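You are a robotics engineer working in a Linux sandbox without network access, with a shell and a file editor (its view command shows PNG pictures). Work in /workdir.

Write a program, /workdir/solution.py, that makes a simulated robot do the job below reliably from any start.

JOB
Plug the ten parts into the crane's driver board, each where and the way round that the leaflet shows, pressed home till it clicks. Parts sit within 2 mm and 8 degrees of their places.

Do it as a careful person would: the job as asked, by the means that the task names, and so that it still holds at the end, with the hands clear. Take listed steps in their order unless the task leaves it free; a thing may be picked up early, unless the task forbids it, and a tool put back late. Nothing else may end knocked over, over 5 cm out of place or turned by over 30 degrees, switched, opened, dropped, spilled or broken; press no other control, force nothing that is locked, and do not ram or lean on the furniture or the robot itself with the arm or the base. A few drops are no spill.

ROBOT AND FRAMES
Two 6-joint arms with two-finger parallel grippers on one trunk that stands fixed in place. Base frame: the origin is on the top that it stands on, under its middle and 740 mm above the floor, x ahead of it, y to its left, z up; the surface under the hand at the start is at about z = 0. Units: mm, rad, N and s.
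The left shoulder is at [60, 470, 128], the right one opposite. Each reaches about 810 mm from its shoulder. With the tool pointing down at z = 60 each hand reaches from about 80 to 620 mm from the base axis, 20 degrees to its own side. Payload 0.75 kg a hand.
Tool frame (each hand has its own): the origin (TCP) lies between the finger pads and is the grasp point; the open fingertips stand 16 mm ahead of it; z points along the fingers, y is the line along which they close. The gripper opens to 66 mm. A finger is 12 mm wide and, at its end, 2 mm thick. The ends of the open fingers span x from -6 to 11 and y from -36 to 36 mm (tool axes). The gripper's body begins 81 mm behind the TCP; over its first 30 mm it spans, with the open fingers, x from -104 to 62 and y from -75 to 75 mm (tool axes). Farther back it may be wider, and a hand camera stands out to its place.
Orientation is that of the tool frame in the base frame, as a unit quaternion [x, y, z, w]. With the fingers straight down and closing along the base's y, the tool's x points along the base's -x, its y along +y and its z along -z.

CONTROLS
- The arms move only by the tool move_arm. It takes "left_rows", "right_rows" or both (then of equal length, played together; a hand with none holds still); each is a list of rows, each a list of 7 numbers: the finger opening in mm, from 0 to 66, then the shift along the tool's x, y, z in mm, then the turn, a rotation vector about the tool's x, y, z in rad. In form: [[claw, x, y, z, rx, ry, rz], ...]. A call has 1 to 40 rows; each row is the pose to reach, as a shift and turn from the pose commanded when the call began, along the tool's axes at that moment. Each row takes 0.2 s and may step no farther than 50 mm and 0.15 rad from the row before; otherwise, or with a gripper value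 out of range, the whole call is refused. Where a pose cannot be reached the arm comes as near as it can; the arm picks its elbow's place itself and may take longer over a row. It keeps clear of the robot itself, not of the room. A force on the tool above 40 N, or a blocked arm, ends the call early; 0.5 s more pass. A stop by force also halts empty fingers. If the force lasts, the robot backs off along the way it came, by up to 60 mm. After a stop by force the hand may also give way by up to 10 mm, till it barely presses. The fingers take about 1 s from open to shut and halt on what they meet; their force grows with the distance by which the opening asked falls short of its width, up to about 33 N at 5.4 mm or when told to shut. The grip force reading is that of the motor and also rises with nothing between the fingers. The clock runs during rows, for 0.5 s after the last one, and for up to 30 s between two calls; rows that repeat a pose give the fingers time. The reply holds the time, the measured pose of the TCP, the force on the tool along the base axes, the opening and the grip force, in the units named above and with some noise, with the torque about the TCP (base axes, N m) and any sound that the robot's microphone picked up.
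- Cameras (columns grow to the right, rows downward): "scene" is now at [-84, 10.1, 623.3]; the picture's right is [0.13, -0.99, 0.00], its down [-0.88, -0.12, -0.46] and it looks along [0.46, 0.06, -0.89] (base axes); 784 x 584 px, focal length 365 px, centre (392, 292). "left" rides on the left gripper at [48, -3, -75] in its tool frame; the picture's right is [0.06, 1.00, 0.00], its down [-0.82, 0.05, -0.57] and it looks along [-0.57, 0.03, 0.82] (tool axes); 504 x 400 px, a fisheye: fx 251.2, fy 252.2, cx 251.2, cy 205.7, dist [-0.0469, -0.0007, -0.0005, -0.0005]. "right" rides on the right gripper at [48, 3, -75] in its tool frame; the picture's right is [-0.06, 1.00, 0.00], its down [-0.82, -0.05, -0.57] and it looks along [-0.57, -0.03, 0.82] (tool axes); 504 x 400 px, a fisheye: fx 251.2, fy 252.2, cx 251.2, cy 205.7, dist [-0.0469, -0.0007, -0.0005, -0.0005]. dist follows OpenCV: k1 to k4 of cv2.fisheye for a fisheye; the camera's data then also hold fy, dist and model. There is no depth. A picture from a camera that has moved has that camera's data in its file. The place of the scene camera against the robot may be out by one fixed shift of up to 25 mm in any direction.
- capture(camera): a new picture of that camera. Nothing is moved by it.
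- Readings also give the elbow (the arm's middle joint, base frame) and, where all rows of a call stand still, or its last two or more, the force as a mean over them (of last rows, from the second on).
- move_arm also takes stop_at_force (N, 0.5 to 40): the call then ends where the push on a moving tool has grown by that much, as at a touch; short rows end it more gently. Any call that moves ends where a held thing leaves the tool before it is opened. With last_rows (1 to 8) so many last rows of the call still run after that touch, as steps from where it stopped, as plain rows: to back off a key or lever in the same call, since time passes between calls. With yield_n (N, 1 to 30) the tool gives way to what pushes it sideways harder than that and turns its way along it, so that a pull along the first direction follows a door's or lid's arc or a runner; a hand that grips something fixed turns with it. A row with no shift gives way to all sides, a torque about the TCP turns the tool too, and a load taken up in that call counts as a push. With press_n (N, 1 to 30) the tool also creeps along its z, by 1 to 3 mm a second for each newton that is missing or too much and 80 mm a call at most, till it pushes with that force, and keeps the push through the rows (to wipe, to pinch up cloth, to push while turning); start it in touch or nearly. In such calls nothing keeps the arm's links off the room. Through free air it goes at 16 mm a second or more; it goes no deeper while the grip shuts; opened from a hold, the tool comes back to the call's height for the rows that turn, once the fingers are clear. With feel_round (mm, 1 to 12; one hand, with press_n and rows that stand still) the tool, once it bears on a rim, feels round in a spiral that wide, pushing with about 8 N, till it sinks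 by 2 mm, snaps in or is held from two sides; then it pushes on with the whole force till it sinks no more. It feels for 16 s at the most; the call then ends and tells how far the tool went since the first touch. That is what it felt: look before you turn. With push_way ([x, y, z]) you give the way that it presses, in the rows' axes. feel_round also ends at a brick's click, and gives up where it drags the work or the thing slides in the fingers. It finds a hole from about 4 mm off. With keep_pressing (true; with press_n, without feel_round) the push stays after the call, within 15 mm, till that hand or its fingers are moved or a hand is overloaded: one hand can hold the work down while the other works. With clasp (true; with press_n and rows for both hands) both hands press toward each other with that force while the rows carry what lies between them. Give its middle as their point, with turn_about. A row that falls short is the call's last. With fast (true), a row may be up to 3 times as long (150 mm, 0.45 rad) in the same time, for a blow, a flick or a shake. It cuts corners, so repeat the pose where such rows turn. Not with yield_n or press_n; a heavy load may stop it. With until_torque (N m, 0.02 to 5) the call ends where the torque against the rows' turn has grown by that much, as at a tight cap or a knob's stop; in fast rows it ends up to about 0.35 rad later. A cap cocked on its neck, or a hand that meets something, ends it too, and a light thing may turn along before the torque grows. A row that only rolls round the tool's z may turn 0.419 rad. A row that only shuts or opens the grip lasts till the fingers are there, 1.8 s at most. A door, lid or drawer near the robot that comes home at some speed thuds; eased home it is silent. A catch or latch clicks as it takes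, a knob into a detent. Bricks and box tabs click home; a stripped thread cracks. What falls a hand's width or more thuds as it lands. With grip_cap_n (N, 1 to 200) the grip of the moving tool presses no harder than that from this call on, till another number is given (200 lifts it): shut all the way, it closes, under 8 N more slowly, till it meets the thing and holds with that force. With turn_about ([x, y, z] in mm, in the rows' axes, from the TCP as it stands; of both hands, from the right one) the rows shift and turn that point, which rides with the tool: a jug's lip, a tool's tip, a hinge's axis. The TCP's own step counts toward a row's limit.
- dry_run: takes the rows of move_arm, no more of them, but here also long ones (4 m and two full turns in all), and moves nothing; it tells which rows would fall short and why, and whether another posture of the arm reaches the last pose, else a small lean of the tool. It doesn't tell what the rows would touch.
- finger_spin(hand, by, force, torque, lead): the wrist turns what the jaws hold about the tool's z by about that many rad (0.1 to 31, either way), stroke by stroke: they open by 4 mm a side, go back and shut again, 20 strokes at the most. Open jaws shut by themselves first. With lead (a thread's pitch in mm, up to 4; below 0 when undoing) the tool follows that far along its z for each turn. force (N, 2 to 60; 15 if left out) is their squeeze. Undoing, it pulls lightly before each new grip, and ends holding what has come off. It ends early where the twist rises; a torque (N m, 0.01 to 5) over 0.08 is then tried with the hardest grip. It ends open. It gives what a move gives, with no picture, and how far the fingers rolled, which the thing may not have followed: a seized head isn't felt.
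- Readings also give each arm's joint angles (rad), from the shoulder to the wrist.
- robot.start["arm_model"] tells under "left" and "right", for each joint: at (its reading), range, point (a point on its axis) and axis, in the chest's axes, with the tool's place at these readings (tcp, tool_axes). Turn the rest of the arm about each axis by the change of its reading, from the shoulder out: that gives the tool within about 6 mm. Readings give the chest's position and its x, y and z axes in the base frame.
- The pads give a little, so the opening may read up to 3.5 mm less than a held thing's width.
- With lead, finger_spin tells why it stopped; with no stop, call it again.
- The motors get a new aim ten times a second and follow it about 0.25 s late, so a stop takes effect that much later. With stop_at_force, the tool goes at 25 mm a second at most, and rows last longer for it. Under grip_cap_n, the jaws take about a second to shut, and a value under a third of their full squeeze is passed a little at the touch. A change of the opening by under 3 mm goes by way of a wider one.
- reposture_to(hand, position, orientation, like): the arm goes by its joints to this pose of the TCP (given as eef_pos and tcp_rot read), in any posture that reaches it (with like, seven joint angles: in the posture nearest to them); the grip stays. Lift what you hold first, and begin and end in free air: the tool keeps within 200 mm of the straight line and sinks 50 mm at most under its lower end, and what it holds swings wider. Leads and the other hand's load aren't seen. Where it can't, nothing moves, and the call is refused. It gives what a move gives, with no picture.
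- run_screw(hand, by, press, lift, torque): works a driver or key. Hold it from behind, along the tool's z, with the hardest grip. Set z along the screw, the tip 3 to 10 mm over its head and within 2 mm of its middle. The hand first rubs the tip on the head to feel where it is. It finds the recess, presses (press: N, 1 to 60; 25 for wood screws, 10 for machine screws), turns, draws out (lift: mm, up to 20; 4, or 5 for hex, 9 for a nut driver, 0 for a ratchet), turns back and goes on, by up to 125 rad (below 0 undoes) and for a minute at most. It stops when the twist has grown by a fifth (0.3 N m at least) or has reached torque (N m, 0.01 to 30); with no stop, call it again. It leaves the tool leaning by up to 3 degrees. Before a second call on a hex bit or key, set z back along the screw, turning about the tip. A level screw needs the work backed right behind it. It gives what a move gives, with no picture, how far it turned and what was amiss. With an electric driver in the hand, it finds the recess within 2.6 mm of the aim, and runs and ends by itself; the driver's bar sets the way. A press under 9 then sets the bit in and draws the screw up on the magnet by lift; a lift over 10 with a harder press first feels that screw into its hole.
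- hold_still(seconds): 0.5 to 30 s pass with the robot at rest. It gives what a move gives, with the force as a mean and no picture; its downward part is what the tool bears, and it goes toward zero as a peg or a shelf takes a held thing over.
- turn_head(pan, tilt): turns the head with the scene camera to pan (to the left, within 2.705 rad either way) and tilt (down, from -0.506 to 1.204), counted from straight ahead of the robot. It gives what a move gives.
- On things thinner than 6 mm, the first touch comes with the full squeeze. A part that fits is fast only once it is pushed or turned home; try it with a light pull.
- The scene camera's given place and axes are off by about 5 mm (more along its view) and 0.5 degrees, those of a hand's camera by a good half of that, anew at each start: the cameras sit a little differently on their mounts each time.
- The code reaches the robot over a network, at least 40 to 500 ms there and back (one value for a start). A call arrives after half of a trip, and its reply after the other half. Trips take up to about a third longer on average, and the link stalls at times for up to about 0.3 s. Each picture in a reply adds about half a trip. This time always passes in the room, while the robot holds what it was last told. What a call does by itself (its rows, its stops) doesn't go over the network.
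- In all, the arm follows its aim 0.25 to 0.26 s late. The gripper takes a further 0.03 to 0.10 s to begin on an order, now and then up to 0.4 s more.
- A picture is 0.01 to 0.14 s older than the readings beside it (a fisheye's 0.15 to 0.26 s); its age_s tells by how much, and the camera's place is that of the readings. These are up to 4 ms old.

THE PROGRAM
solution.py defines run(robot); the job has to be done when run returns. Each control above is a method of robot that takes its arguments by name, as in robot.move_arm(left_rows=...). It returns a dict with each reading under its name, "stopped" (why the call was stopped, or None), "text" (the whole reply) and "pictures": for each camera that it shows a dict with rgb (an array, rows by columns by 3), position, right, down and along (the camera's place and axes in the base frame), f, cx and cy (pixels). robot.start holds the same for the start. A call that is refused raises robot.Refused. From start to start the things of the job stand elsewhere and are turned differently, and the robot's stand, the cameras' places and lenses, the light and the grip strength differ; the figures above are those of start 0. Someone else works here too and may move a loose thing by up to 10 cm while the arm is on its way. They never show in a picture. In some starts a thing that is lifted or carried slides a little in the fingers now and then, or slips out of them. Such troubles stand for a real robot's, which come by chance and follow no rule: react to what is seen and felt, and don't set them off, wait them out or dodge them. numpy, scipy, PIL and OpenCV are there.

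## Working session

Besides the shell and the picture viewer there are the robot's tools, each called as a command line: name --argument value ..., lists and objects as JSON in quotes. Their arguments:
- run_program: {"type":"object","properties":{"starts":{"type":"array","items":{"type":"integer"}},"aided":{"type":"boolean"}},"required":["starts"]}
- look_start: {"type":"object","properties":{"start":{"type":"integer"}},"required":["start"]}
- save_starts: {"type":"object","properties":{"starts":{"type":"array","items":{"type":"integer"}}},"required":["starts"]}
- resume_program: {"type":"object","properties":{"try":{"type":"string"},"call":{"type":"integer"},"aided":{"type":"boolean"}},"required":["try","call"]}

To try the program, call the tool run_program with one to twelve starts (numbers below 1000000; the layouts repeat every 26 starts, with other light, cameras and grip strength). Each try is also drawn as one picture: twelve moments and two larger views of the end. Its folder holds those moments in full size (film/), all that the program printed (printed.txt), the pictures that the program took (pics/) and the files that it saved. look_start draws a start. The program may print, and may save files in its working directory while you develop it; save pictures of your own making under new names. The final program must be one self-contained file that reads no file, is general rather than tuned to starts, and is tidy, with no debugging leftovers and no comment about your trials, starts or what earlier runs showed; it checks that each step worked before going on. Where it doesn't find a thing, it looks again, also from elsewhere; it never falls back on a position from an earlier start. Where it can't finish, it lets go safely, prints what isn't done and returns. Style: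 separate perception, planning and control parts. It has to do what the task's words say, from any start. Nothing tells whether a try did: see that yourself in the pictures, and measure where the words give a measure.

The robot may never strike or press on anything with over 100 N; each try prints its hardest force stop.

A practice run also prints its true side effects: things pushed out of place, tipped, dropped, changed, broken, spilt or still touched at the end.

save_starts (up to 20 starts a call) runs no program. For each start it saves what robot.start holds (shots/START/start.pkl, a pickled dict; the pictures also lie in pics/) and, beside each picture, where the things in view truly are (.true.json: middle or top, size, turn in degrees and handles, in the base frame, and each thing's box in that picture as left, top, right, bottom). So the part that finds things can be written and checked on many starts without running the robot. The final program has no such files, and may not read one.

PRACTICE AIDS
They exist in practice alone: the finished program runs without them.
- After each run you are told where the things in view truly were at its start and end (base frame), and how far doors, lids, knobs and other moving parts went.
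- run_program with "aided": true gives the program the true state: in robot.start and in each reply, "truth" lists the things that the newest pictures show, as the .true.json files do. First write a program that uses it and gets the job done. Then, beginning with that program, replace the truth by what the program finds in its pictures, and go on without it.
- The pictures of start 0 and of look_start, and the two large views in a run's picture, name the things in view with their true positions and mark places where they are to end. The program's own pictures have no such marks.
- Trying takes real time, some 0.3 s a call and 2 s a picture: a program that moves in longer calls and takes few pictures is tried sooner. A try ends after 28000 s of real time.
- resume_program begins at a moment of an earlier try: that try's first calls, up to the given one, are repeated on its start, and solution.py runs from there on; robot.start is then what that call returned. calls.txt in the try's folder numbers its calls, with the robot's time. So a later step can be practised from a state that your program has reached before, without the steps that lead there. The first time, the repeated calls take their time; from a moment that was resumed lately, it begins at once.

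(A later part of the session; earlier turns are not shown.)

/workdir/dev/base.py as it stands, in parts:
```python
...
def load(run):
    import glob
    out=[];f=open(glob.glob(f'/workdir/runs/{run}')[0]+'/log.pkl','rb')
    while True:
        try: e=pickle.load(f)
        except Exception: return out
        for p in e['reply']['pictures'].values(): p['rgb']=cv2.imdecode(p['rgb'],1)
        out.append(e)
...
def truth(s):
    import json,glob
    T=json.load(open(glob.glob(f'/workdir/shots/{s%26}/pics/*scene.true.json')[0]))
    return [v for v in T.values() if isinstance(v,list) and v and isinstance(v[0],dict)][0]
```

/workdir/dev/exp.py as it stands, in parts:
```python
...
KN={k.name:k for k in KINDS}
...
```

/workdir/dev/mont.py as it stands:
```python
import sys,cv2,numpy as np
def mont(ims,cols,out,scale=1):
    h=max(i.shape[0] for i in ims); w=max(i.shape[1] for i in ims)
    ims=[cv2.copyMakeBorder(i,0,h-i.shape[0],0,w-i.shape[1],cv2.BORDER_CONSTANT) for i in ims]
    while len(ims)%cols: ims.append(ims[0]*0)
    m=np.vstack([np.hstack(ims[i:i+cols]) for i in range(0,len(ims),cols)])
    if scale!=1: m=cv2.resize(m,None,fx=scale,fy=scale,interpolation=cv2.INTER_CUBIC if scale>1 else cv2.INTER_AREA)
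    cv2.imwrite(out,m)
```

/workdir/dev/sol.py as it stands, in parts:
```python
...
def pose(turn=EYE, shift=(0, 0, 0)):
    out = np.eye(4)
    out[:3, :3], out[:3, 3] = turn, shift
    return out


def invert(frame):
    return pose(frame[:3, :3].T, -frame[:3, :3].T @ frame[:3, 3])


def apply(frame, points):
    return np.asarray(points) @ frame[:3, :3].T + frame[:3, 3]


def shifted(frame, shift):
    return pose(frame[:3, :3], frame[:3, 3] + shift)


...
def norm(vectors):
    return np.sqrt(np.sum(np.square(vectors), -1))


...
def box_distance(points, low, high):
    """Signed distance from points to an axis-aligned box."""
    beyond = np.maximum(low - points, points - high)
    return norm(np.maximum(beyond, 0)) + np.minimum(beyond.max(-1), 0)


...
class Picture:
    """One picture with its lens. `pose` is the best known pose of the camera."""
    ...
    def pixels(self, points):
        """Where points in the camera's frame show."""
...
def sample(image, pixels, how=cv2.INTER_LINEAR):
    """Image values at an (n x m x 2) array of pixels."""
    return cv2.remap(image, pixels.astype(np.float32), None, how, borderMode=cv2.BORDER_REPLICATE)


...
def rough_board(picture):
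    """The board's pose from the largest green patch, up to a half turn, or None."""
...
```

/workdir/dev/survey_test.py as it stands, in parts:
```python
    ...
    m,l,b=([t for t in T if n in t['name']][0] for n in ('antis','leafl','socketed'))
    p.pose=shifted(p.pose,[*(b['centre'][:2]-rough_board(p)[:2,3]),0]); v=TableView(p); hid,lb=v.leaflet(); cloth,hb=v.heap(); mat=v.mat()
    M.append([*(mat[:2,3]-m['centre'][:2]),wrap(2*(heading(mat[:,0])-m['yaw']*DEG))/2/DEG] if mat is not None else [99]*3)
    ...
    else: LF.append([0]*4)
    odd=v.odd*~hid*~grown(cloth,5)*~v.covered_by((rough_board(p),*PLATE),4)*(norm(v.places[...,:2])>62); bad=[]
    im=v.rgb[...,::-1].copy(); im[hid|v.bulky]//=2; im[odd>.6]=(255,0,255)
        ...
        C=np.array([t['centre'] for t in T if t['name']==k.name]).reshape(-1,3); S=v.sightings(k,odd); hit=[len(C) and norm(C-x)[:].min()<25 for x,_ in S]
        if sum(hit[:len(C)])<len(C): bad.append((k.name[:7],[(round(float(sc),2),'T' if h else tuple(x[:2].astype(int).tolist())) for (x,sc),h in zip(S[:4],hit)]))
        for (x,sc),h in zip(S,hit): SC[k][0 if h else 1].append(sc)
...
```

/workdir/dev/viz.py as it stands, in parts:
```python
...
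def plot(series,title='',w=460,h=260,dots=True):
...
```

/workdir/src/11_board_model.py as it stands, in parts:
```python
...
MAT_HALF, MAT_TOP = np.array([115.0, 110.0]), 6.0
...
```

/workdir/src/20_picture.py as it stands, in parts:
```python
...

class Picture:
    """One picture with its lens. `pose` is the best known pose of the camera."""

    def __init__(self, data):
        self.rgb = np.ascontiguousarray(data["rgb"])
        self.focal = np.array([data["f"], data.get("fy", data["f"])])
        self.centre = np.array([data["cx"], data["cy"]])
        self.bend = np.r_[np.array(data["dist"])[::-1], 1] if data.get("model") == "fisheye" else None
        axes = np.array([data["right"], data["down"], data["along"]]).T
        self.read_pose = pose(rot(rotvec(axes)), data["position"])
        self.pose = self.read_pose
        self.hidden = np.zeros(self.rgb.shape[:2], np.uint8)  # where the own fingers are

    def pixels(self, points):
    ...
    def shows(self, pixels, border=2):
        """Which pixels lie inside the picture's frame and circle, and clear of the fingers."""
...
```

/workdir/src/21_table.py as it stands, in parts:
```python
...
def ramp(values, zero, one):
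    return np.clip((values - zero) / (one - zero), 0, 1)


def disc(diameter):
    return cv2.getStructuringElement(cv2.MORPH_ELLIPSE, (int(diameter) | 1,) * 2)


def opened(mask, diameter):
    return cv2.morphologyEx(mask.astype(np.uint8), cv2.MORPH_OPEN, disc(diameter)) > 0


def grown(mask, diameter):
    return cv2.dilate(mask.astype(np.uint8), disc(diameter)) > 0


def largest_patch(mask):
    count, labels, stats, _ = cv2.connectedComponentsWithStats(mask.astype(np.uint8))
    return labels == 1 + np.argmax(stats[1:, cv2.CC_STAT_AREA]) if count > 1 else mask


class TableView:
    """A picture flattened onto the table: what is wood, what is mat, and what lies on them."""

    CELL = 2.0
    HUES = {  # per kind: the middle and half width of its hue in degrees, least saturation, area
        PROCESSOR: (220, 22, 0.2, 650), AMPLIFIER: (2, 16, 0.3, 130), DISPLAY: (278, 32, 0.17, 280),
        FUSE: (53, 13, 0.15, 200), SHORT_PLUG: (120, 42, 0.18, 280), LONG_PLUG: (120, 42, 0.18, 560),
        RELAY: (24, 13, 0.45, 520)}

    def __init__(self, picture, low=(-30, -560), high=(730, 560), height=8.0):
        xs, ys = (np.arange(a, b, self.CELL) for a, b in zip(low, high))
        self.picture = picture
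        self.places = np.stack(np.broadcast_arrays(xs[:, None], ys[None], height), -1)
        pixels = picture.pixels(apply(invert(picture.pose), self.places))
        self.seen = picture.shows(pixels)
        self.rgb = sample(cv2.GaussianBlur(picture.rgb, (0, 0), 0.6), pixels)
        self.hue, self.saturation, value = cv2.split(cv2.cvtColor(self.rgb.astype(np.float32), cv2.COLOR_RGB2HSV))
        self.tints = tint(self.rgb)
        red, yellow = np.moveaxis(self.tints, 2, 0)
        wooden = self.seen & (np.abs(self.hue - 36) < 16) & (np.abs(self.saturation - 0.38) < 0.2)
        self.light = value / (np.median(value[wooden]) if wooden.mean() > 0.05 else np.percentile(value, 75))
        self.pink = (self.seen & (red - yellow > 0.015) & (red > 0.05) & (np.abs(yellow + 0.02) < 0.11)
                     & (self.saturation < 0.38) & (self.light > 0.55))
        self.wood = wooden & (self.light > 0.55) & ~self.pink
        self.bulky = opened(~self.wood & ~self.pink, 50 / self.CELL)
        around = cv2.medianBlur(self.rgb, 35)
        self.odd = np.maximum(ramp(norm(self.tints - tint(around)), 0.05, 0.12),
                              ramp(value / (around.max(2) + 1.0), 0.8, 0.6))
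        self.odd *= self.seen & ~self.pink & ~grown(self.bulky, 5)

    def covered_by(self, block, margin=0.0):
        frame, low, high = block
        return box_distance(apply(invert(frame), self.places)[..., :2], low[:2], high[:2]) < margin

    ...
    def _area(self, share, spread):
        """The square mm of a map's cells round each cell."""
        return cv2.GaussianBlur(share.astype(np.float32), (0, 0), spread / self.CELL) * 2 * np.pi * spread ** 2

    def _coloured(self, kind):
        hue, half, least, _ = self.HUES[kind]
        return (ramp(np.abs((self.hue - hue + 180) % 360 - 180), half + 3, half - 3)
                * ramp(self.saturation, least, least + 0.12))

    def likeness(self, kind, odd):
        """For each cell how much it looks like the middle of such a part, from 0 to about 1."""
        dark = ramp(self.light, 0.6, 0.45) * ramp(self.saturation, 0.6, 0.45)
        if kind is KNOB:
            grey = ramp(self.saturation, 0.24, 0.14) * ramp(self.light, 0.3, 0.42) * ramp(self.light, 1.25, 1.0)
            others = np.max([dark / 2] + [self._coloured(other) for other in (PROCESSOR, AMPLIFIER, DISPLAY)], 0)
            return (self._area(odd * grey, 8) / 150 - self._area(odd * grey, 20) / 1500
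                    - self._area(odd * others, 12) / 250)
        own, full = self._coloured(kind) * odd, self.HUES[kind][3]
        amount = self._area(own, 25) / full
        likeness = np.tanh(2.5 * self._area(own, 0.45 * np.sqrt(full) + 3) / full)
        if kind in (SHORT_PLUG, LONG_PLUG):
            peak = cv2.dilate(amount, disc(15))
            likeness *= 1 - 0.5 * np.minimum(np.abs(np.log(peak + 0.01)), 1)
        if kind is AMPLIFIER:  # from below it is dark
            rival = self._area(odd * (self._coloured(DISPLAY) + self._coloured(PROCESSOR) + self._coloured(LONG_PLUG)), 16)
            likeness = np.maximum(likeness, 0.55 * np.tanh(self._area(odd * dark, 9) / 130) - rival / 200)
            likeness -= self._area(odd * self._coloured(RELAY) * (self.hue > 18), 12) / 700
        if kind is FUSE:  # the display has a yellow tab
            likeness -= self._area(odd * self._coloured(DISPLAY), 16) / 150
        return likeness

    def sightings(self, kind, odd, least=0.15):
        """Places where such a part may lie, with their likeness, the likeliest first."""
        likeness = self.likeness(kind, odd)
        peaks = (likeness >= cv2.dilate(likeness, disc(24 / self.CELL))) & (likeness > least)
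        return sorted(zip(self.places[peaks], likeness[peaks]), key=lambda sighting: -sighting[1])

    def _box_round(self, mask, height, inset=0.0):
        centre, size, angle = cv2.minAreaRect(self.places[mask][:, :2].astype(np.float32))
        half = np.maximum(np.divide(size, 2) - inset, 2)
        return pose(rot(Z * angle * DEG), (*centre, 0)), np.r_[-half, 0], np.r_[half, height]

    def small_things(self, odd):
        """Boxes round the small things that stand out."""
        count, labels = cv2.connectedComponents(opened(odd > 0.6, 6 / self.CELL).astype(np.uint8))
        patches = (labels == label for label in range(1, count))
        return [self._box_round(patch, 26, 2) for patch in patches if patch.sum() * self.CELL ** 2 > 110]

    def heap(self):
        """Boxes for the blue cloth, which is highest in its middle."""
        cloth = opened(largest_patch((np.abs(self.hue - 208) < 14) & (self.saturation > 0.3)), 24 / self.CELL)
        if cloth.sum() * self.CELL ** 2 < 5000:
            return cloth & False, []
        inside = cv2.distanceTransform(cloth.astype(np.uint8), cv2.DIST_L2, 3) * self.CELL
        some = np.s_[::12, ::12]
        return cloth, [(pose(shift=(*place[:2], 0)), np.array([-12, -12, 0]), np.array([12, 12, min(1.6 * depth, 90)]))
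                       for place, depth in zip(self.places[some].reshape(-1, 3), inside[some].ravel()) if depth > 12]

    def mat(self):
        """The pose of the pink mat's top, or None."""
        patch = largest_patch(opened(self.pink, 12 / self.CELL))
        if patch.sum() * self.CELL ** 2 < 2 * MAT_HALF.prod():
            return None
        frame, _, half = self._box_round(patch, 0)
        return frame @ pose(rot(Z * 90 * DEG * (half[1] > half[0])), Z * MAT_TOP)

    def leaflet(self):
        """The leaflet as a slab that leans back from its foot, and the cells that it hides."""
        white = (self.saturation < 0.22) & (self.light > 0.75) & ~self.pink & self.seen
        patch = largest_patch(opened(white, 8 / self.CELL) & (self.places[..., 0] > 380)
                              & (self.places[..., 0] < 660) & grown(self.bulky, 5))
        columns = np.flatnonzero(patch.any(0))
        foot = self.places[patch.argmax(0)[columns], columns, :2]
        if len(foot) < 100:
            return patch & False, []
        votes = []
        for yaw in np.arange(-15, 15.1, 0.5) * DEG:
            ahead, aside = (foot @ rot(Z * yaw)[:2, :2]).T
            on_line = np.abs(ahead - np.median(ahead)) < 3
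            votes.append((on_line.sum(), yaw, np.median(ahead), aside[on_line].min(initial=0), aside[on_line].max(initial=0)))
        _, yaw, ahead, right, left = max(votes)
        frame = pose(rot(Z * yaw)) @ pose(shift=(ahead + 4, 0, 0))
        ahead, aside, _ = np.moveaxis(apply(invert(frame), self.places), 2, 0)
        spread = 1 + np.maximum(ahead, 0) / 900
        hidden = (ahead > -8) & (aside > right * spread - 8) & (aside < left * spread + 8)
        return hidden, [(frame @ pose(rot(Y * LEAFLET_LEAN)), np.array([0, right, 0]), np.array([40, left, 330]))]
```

View /tmp/a.png

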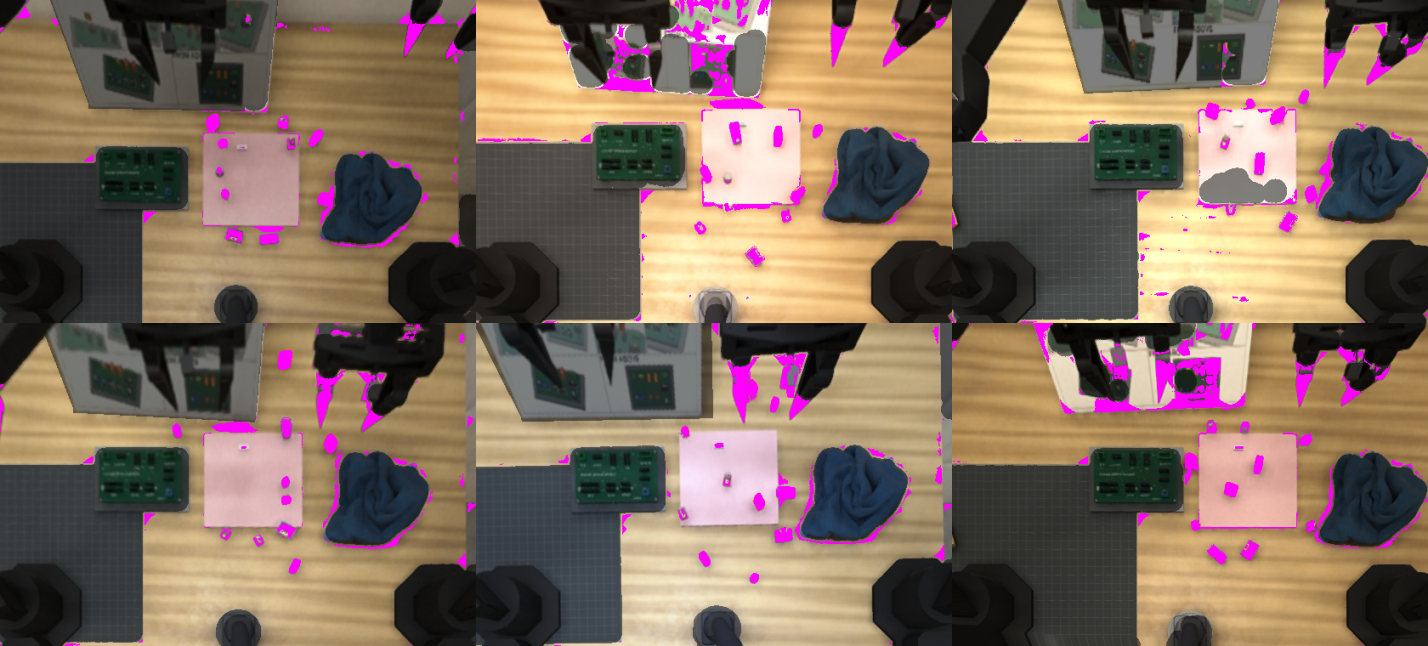

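```bash
cd /workdir && cat > /tmp/t.py <<'E'
from exp import *
from viz import *
import collections
xs,ys=np.arange(730,-30,-2.),np.arange(560,-560,-2.); G=np.stack(np.broadcast_arrays(xs[:,None],ys[None],8),-1)
D=[collections.defaultdict(list) for _ in range(3)]; rng=np.random.default_rng(0); R=[]
uv=lambda c:-np.diff(np.log(np.asarray(c,float)+4))
for s in range(46):
    st=pickle.load(open(f'shots/{s}/start.pkl','rb')); p=Picture(st['pictures']['scene']); T=base.truth(s)
    m,l,b=(np.array([t for t in T if n in t['name']][0]['centre']) for n in ('antis','leafl','socketed'))
    p.pose=shifted(p.pose,[*(b[:2]-rough_board(p)[:2,3]),0]); im=sample(cv2.GaussianBlur(p.rgb,(0,0),.6),p.pixels(apply(invert(p.pose),G)))
    C=np.array([t['centre'] for t in T if t['name'] in KN]); free=(norm(G[:,:,None,:2]-C[:,:2]).min(-1)>40)&(im.max(-1)<250)
    bx=lambda c,h:(abs(G[...,:2]-c[:2])<h).all(-1)
    reg=dict(wood=bx([300,-80],[230,230])&~bx(m,130)&~bx(b,130)&~bx(l,[130,240])&~bx(b-[40,540,0],160)&(im[...,1]>60),mat=bx(m-[25,0,0],[70,90]),leaf=bx(l-[72,0,0],[6,180])&(im[...,1]>110),plate=bx(b,[73,108])&~bx(b+[4,2,0],[67,101]))
    refs=[np.zeros(2),uv(np.median(im[reg['wood']&free],0)),uv(np.median(im[reg['plate']],0))]; R.append(np.r_[refs[1],refs[2],refs[1]-refs[2]])
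    for n,k in reg.items():
        c=im[k&free]
        if len(c)>100:
            for d,r in zip(D,refs): d[n].append(uv(c[rng.integers(0,len(c),60)])-r)
mont([plot([tuple(np.concatenate(v).clip(-.5,.7).T) for v in d.values()],t,500,500,'only') for d,t in zip(D,('raw','by wood','by plate'))],3,'/tmp/a.png'); print(list(D[0]),np.mean(R,0),np.std(R,0).round(3).tolist())
E
./py /tmp/t.py
```

```text
['wood', 'mat', 'leaf', 'plate'] [ 0.17  0.32 -0.03  0.    0.21  0.31] [0.04, 0.046, 0.044, 0.042, 0.016, 0.021]
```

View /tmp/a.png

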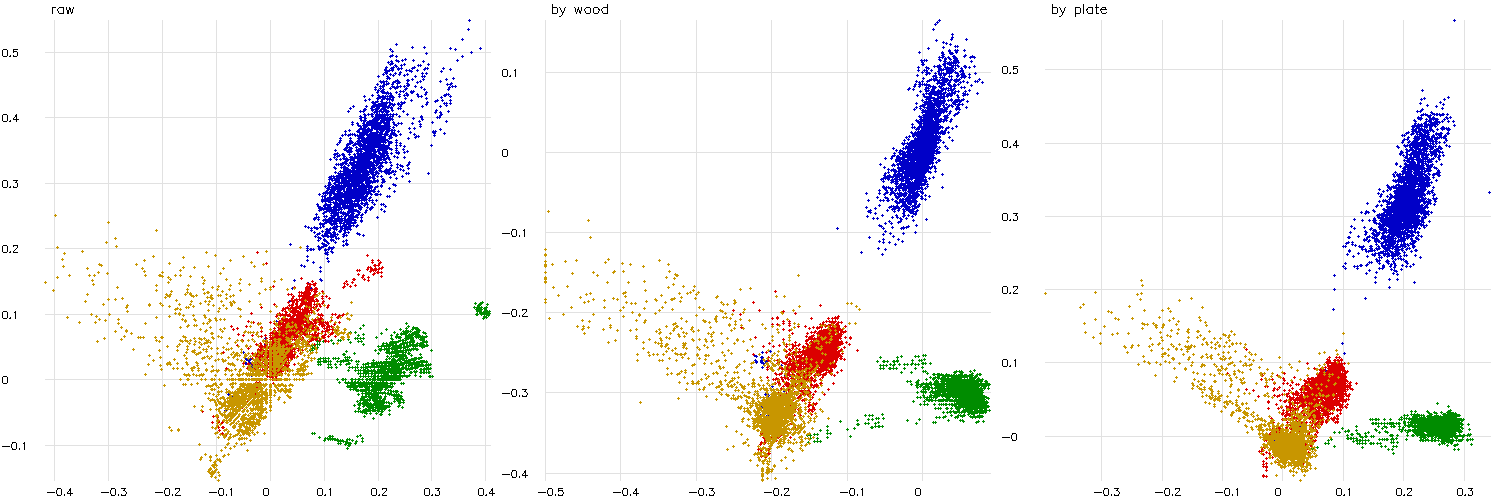

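```bash
cd /workdir && python3 - <<'E'
s=open('src/20_picture.py').read()
s=s.replace('''class Picture:
    """One picture with its lens. `pose` is the best known pose of the camera."""

    def __init__(self, data):
        self.rgb = np.ascontiguousarray(data["rgb"])
''','''def chroma(rgb):
    """The logarithms of red over green and of green over blue."""
    return -np.diff(np.log(np.asarray(rgb, np.float32) + 4))


def white_balance(rgb):
    """The gains that take a camera's colour cast out, going by the wood that it shows."""
    chromas = chroma(rgb[(rgb.max(2) < 248) & (rgb[..., 1] > 60)])
    cast = np.zeros(2)
    for reach in (0.16, 0.13, 0.13, 0.13):
        near = chromas[norm(chromas - WOOD_CHROMA - cast) < reach]
        if len(near) > 2000:
            cast = np.median(near, axis=0) - WOOD_CHROMA
    gains = np.exp([-cast[0], 0, cast[1]])
    return gains / gains.max()


class Picture:
    """One picture with its lens. `pose` is the best known pose of the camera."""

    def __init__(self, data, gains=1.0):
        self.rgb = np.rint(data["rgb"] * gains).astype(np.uint8)
        self.burnt = data["rgb"][..., 0] > 247
''')
open('src/20_picture.py','w').write(s)
s=open('src/11_board_model.py').read()
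s+='WOOD_CHROMA, MAT_CHROMA = np.array([0.205, 0.34]), np.array([0.255, 0.02])  # see chroma()\n'
open('src/11_board_model.py','w').write(s)
s=open('src/21_table.py').read()
i=s.index('        self.hue, self.saturation, value');j=s.index('    def covered_by')
s=s[:i]+'''        self.hue, self.saturation, value = cv2.split(cv2.cvtColor(self.rgb.astype(np.float32), cv2.COLOR_RGB2HSV))
        self.chroma = chroma(self.rgb)
        red, yellow = np.moveaxis(self.chroma, 2, 0)
        burnt = sample(picture.burnt.astype(np.float32), pixels) > 0.2
        wooden = self.seen & (np.abs(yellow - 0.38) < 0.22) & (red < 0.4) & ((red > 0.08) | burnt)
        self.light = value / (np.median(value[wooden]) if wooden.mean() > 0.05 else np.percentile(value, 75) + 1)
        self.wood = wooden & (self.light > 0.45)
        self.pale = self.seen & (np.abs(yellow - 0.04) < 0.12) & (np.abs(red - 0.15) < 0.25) & (self.light > 0.72)
        self.pink = self.seen & (np.abs(yellow - 0.04) < 0.12) & (np.abs(red - 0.27) < 0.12) & (self.light > 0.55)
        self.bulky = opened(~self.wood & ~self.pink & ~(self.pale & burnt), 50 / self.CELL)
        around = cv2.medianBlur(self.rgb, 35)
        unlike_around = ramp(norm(self.chroma - chroma(around)), 0.04, 0.12)
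        unlike_table = ramp(box_distance(self.chroma, np.array([0.2, 0.0]), np.array([0.28, 0.42])), 0.07, 0.14)
        self.odd = np.maximum(unlike_around * unlike_table, ramp(value / (around.max(2) + 1.0), 0.65, 0.5))
        self.odd *= self.seen & ~grown(self.bulky, 3)

'''+s[j:]
i=s.index('    def likeness');j=s.index('    def sightings')
s=s[:i]+'''    def likeness(self, kind, odd):
        """For each cell how much it looks like the middle of such a part, from 0 to about 1."""
        def compact(share, full):
            spread = 0.35 * np.sqrt(full) + 2
            return np.tanh(2.5 * (self._area(odd * share, spread) - self._area(odd * share, 2.5 * spread) / 4) / full)

        def rivals(*kinds):
            return self._area(odd * sum(map(self._coloured, kinds)), 11) / 120

        dark = ramp(self.light, 0.6, 0.45) * ramp(self.saturation, 0.6, 0.45)
        if kind is KNOB:
            grey = ramp(self.saturation, 0.2, 0.12) * ramp(self.light, 0.35, 0.5) * ramp(self.light, 1.25, 1.0)
            return compact(grey, 400) - rivals(PROCESSOR, AMPLIFIER, DISPLAY) - self._area(self.light < 0.35, 14) / 300
        likeness = compact(self._coloured(kind), self.HUES[kind][3])
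        if kind in (SHORT_PLUG, LONG_PLUG):
            size = cv2.dilate(self._area(odd * self._coloured(kind), 18), disc(15))
            likeness *= 1 - 0.5 * (ramp(size, 200, 500) if kind is SHORT_PLUG else ramp(size, 500, 200))
        elif kind is AMPLIFIER:  # from below it is dark
            likeness = np.maximum(likeness, 0.6 * compact(dark, 350)) - rivals(DISPLAY, PROCESSOR, LONG_PLUG)
            likeness -= np.maximum(rivals(RELAY) - 0.5, 0) / 2
        elif kind is FUSE:  # the display has a yellow tab
            likeness -= rivals(DISPLAY)
        return likeness

'''+s[j:]
i=s.index('    def mat(self)');j=s.index('        columns = np.flatnonzero')
s=s[:i]+'''    def mat(self):
        """The pose of the pink mat's top, or None."""
        for mask in (self.pink | self.pale, self.pink):
            for patch in patches(opened(mask, 16 / self.CELL), 2 * MAT_HALF.prod() / self.CELL ** 2):
                frame, _, half = self._box_round(patch, 0)
                if np.abs(half[:2] - MAT_HALF).max() < 16:
                    return frame @ pose(rot(Z * 90 * DEG * (half[1] > half[0])), Z * MAT_TOP)
        return None

    def leaflet(self, elsewhere):
        """The cells that the leaflet hides, and the leaflet as a slab that leans back from its foot."""
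        paper = grown(opened(self.pale & ~self.pink & ~elsewhere, 8 / self.CELL), 3)
        patch = next(patches(paper & (self.places[..., 0] > 380) & (self.places[..., 0] < 660)), paper)
'''+s[j:]
i=s.index('def largest_patch');j=s.index('class TableView')
s=s[:i]+'''def patches(mask, least=1):
    """The connected patches of a mask with at least so many cells, the largest first."""
    _, labels, stats, _ = cv2.connectedComponentsWithStats(mask.astype(np.uint8))
    sizes = stats[1:, cv2.CC_STAT_AREA]
    return (labels == label + 1 for label in np.argsort(-sizes) if sizes[label] >= least)


'''+s[j:]
s=s.replace('''        count, labels = cv2.connectedComponents(opened(odd > 0.6, 6 / self.CELL).astype(np.uint8))
        patches = (labels == label for label in range(1, count))
        return [self._box_round(patch, 26, 2) for patch in patches if patch.sum() * self.CELL ** 2 > 110]''','''        return [self._box_round(patch, 26, 2) for patch in patches(opened(odd > 0.6, 3), 110 / self.CELL ** 2)]''')
s=s.replace('''        cloth = opened(largest_patch((np.abs(self.hue - 208) < 14) & (self.saturation > 0.3)), 24 / self.CELL)
        if cloth.sum() * self.CELL ** 2 < 5000:
            return cloth & False, []
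''','''        blue = opened((np.abs(self.hue - 208) < 22) & (self.saturation > 0.25), 22 / self.CELL)
        cloth = next(patches(blue, 5000 / self.CELL ** 2), blue & False)
''')
s=s.replace("RELAY: (24, 13, 0.45, 520)","RELAY: (24, 11, 0.5, 700)").replace("AMPLIFIER: (2, 16, 0.3, 130)","AMPLIFIER: (0, 16, 0.3, 170)").replace("FUSE: (53, 13, 0.15, 200)","FUSE: (53, 11, 0.15, 250)").replace("SHORT_PLUG: (120, 42, 0.18, 280), LONG_PLUG: (120, 42, 0.18, 560)","SHORT_PLUG: (120, 42, 0.18, 250), LONG_PLUG: (120, 42, 0.18, 400)").replace("DISPLAY: (278, 32, 0.17, 280)","DISPLAY: (282, 28, 0.17, 400)")
open('src/21_table.py','w').write(s)
s=open('dev/survey_test.py').read()
s=s.replace("p=Picture(st['pictures']['scene'])","d=st['pictures']['scene']; p=Picture(d,white_balance(d['rgb']))").replace("hid,lb=v.leaflet(); cloth,hb=v.heap(); mat=v.mat()","mat=v.mat(); hid,lb=v.leaflet(v.covered_by((mat,-MAT_HALF,MAT_HALF),4) if mat is not None else v.pink); cloth,hb=v.heap()")
s=s.replace("*(norm(v.places[...,:2])>62)","*(norm(v.places[...,:2])>62)*(abs(v.places[...,1])<450)*(v.places[...,0]<690)").replace("zip(S[:4],hit)","zip(S[:3],hit)")
open('dev/survey_test.py','w').write(s)
E
./py dev/survey_test.py 1 2 21 16 27 40
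```

```text
2 [('flatfu',[(0.37,(534,368)),(0.34,(122,160)),(0.27,(410,-240))]),('speedk',[(0.55,(262,16)),(0.52,(-30,176)),(0.48,(462,16))])]
7 [('amplifi',[(0.84,'T'),(0.46,(546,-258)),(0.44,(600,-132))]),('speedk',[(0.76,(590,-228)),(0.65,'T'),(0.25,(-14,228))])]
8 [('speedk',[(0.68,(544,-20)),(0.67,'T'),(0.51,(540,-84))])]
10 [('amplifi',[(0.91,'T'),(0.5,(534,268)),(0.5,'T')]),('speedk',[(0.74,(644,-196)),(0.46,(552,196)),(0.45,'T')])]
12 [('speedk',[(0.79,(624,-152)),(0.7,'T'),(0.28,(436,-12))])]
13 [('amplifi',[(0.49,(528,208)),(0.48,(572,-382)),(0.48,'T')]),('longte',[(0.79,(610,4)),(0.66,'T'),(0.35,(586,30))])]
15 [('amplifi',[(0.78,'T'),(0.5,(628,-126)),(0.47,(542,-254))]),('speedk',[(0.83,(608,-220)),(0.67,'T'),(0.17,(334,-416))])]
16 [('amplifi',[(0.49,(506,-316)),(0.45,(592,-212)),(0.43,(550,-202))]),('display',[(0.25,(470,-116)),(0.16,'T')])]
18 [('amplifi',[(0.6,'T'),(0.46,(572,-364)),(0.45,'T')])]
20 [('flatfu',[(0.36,(500,-92)),(0.26,(522,-94)),(0.21,(514,-174))]),('speedk',[(0.8,(590,-204)),(0.61,'T'),(0.26,(-24,226))])]
22 [('longte',[(0.81,(608,34)),(0.79,'T'),(0.4,(586,52))]),('speedk',[(0.82,(586,-238)),(0.65,'T'),(0.6,(632,66))])]
24 [('plug-in',[(0.82,'T'),(0.23,(388,-284)),(0.21,'T')])]
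25 [('plug-in',[(0.68,(470,-44)),(0.65,'T')])]
26 [('amplifi',[(0.69,'T'),(0.48,(628,-438)),(0.47,(664,-336))])]
29 [('longte',[(0.64,(614,164)),(0.64,'T'),(0.61,(452,-270))])]
31 [('amplifi',[(0.78,'T'),(0.49,(566,184)),(0.45,(596,-174))])]
33 [('amplifi',[(0.86,'T'),(0.5,(540,250)),(0.47,(614,-372))]),('longte',[(0.62,(620,196)),(0.47,'T'),(0.36,(228,-42))])]
34 [('amplifi',[(0.79,'T'),(0.48,(644,-200)),(0.47,(548,-318))])]
36 [('speedk',[(0.71,(644,-236)),(0.48,(554,194)),(0.41,'T')])]
38 [('speedk',[(0.83,(618,-244)),(0.65,'T'),(0.18,(402,-414))])]
40 [('amplifi',[(0.65,(226,28)),(0.18,(628,112)),(0.17,(16,372))]),('display',[]),('flatfu',[(0.54,(676,330)),(0.52,(678,-70)),(0.5,(544,-36))]),('longte',[(0.78,(606,-36)),(0.71,(618,254)),(0.68,'T')]),('plug-in',[(0.75,'T'),(0.72,(654,-428)),(0.7,(414,354))]),('speedk',[(0.52,(594,250)),(0.34,(388,-408)),(0.22,(224,-208))])]
41 [('amplifi',[(0.74,'T'),(0.47,(606,-258)),(0.47,(660,-120))])]
42 [('display',[(0.21,(468,-114)),(0.2,'T')])]
43 [('plug-in',[(0.75,'T')]),('speedk',[(0.7,(602,-186)),(0.56,'T'),(0.16,(398,-410))])]
44 [('amplifi',[(0.55,'T'),(0.47,(612,-316)),(0.42,(668,-182))])]
45 [('plug-in',[(0.76,(520,-328)),(0.69,(330,-264)),(0.18,(608,-104))])]
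0.5398202719895736
processor module 46 [0.32 0.59 0.75] 0 [0. 0. 0.]
amplifier module 92 [0.15 0.42 0.73] 249 [0.37 0.48 0.65]
display module 56 [0.16 0.32 0.55] 4 [0.21 0.24 0.25]
flat fuse 43 [0.51 0.63 0.81] 177 [0.21 0.37 0.68]
short terminal plug 46 [0.59 0.69 0.75] 81 [0.46 0.6  0.71]
long terminal plug 46 [0.4  0.49 0.74] 73 [0.37 0.63 0.81]
plug-in relay 88 [0.21 0.54 0.77] 85 [0.24 0.54 0.76]
speed knob 44 [0.41 0.59 0.67] 150 [0.24 0.55 0.83]
mat [1.06 1.27 0.18] [14.73 14.87 19.73] [99. 99. 99.] [40 40 40]
leaf [-93.29  -2.92   0.   405.29] [-106.18 -122.     -2.5     0.  ] [  0.    47.35   2.   456.87] [44 39 18 13] [13  8 17 43]
```

View /tmp/a.png

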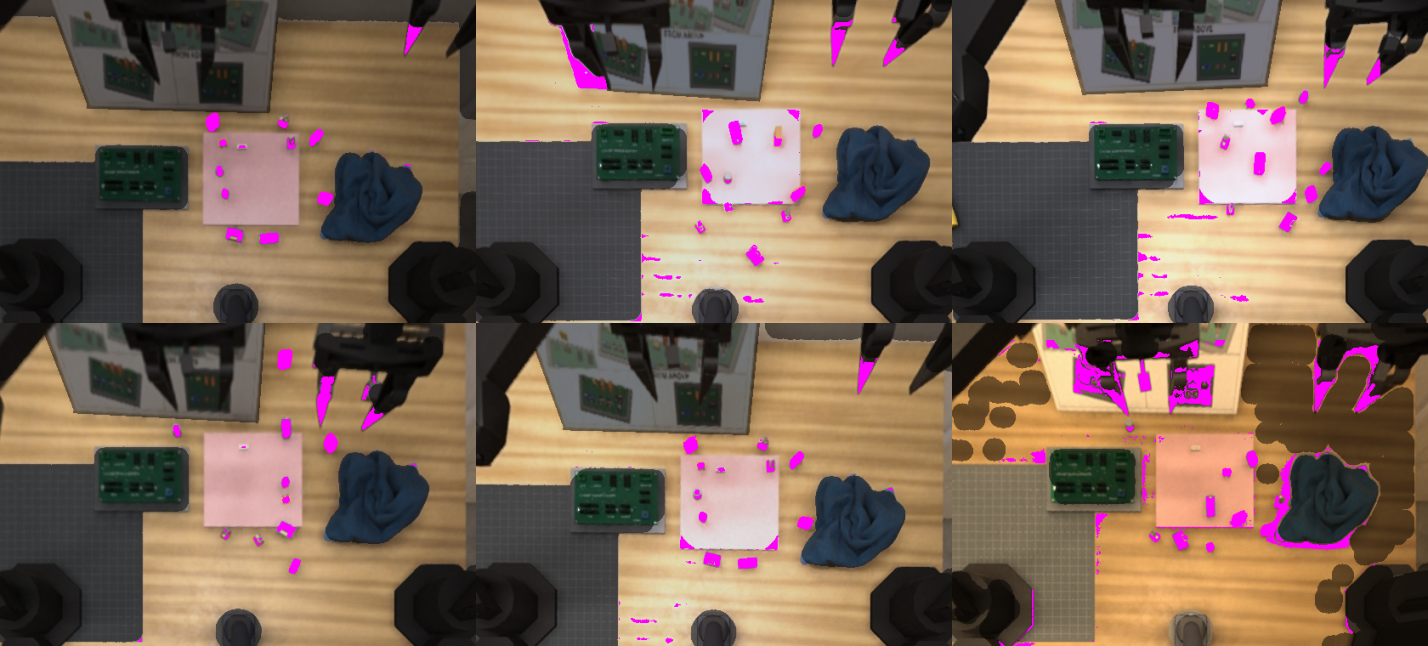

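```bash
cd /workdir && ls -la . src dev && cat py && wc -l src/*.py
```

```text
.:
total 44
drwxr-xr-x  8 agent agent 4096 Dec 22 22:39 .
drwxr-xr-x 22 root  root  4096 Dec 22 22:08 ..
drwxr-xr-x  3 agent agent 4096 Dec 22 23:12 dev
drwxr-xr-x  2 agent agent 4096 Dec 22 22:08 pics
-rwxr-xr-x  1 agent agent  124 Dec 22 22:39 py
drwxr-xr-x 20 agent agent 4096 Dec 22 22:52 runs
drwxr-xr-x 48 agent agent 4096 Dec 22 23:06 shots
-rw-r--r--  1 agent agent 3295 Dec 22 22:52 solution.py
drwxr-xr-x  2 agent agent 4096 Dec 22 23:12 src
drwxr-xr-x  3 agent agent 4096 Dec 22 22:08 start0

dev:
total 320876
drwxr-xr-x 3 agent agent     4096 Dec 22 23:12 .
drwxr-xr-x 8 agent agent     4096 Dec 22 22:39 ..
-rw-r--r-- 1 agent agent     7322 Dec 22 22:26 C10.pkl
-rw-r--r-- 1 agent agent     7322 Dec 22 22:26 C10b.pkl
-rw-r--r-- 1 agent agent     3579 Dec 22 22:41 F.pkl
-rw-r--r-- 1 agent agent 87981954 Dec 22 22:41 G.pkl
drwxr-xr-x 2 agent agent     4096 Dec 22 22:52 __pycache__
-rw-r--r-- 1 agent agent     2533 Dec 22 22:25 ba_board.py
-rw-r--r-- 1 agent agent     5567 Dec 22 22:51 base.py
-rw-r--r-- 1 agent agent      157 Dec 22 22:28 build.py
-rw-r--r-- 1 agent agent     2481 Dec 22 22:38 cal0.py
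-rw-r--r-- 1 agent agent      607 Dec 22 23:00 crops.py
-rw-r--r-- 1 agent agent     2154 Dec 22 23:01 dims.py
-rw-r--r-- 1 agent agent     2401 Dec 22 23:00 exp.py
-rw-r--r-- 1 agent agent      483 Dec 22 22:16 mont.py
-rw-r--r-- 1 agent agent     1548 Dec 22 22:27 mos.py
-rw-r--r-- 1 agent agent 58697453 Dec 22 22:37 obs_006_start10.pkl
-rw-r--r-- 1 agent agent 61104991 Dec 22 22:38 obs_006_start14.pkl
-rw-r--r-- 1 agent agent 59510902 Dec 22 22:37 obs_006_start5.pkl
-rw-r--r-- 1 agent agent 61102429 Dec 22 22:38 obs_006_start7.pkl
-rw-r--r-- 1 agent agent     1253 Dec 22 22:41 parts0.py
-rw-r--r-- 1 agent agent     2484 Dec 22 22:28 print.b64
-rw-r--r-- 1 agent agent      632 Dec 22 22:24 rect.py
-rw-r--r-- 1 agent agent    60603 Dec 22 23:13 sol.py
-rw-r--r-- 1 agent agent     1994 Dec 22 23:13 survey_test.py
-rw-r--r-- 1 agent agent     2468 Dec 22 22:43 viz.py

src:
total 92
drwxr-xr-x 2 agent agent  4096 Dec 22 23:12 .
drwxr-xr-x 8 agent agent  4096 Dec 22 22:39 ..
-rw-r--r-- 1 agent agent  3135 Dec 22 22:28 00_head.py
-rw-r--r-- 1 agent agent  7732 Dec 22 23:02 10_shapes.py
-rw-r--r-- 1 agent agent  5034 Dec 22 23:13 11_board_model.py
-rw-r--r-- 1 agent agent  2365 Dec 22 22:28 12_arm_model.py
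-rw-r--r-- 1 agent agent  1775 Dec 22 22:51 13_hand_model.py
-rw-r--r-- 1 agent agent  3933 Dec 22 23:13 20_picture.py
-rw-r--r-- 1 agent agent  8954 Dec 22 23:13 21_table.py
-rw-r--r-- 1 agent agent  6871 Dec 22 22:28 22_board.py
-rw-r--r-- 1 agent agent  4130 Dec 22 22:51 23_calibration.py
-rw-r--r-- 1 agent agent 10665 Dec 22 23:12 24_parts.py
-rw-r--r-- 1 agent agent  1790 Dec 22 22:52 30_room.py
-rw-r--r-- 1 agent agent  4219 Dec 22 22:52 40_arm.py
#!/bin/bash
cd /workdir; python3 dev/build.py; OPENBLAS_NUM_THREADS=1 PYTHONPATH=$PYTHONPATH:/workdir/dev exec python3 "$@"
  111 src/00_head.py
  153 src/10_shapes.py
   84 src/11_board_model.py
   48 src/12_arm_model.py
   35 src/13_hand_model.py
   82 src/20_picture.py
  161 src/21_table.py
  113 src/22_board.py
   86 src/23_calibration.py
  199 src/24_parts.py
   38 src/30_room.py
   95 src/40_arm.py
 1205 total
```

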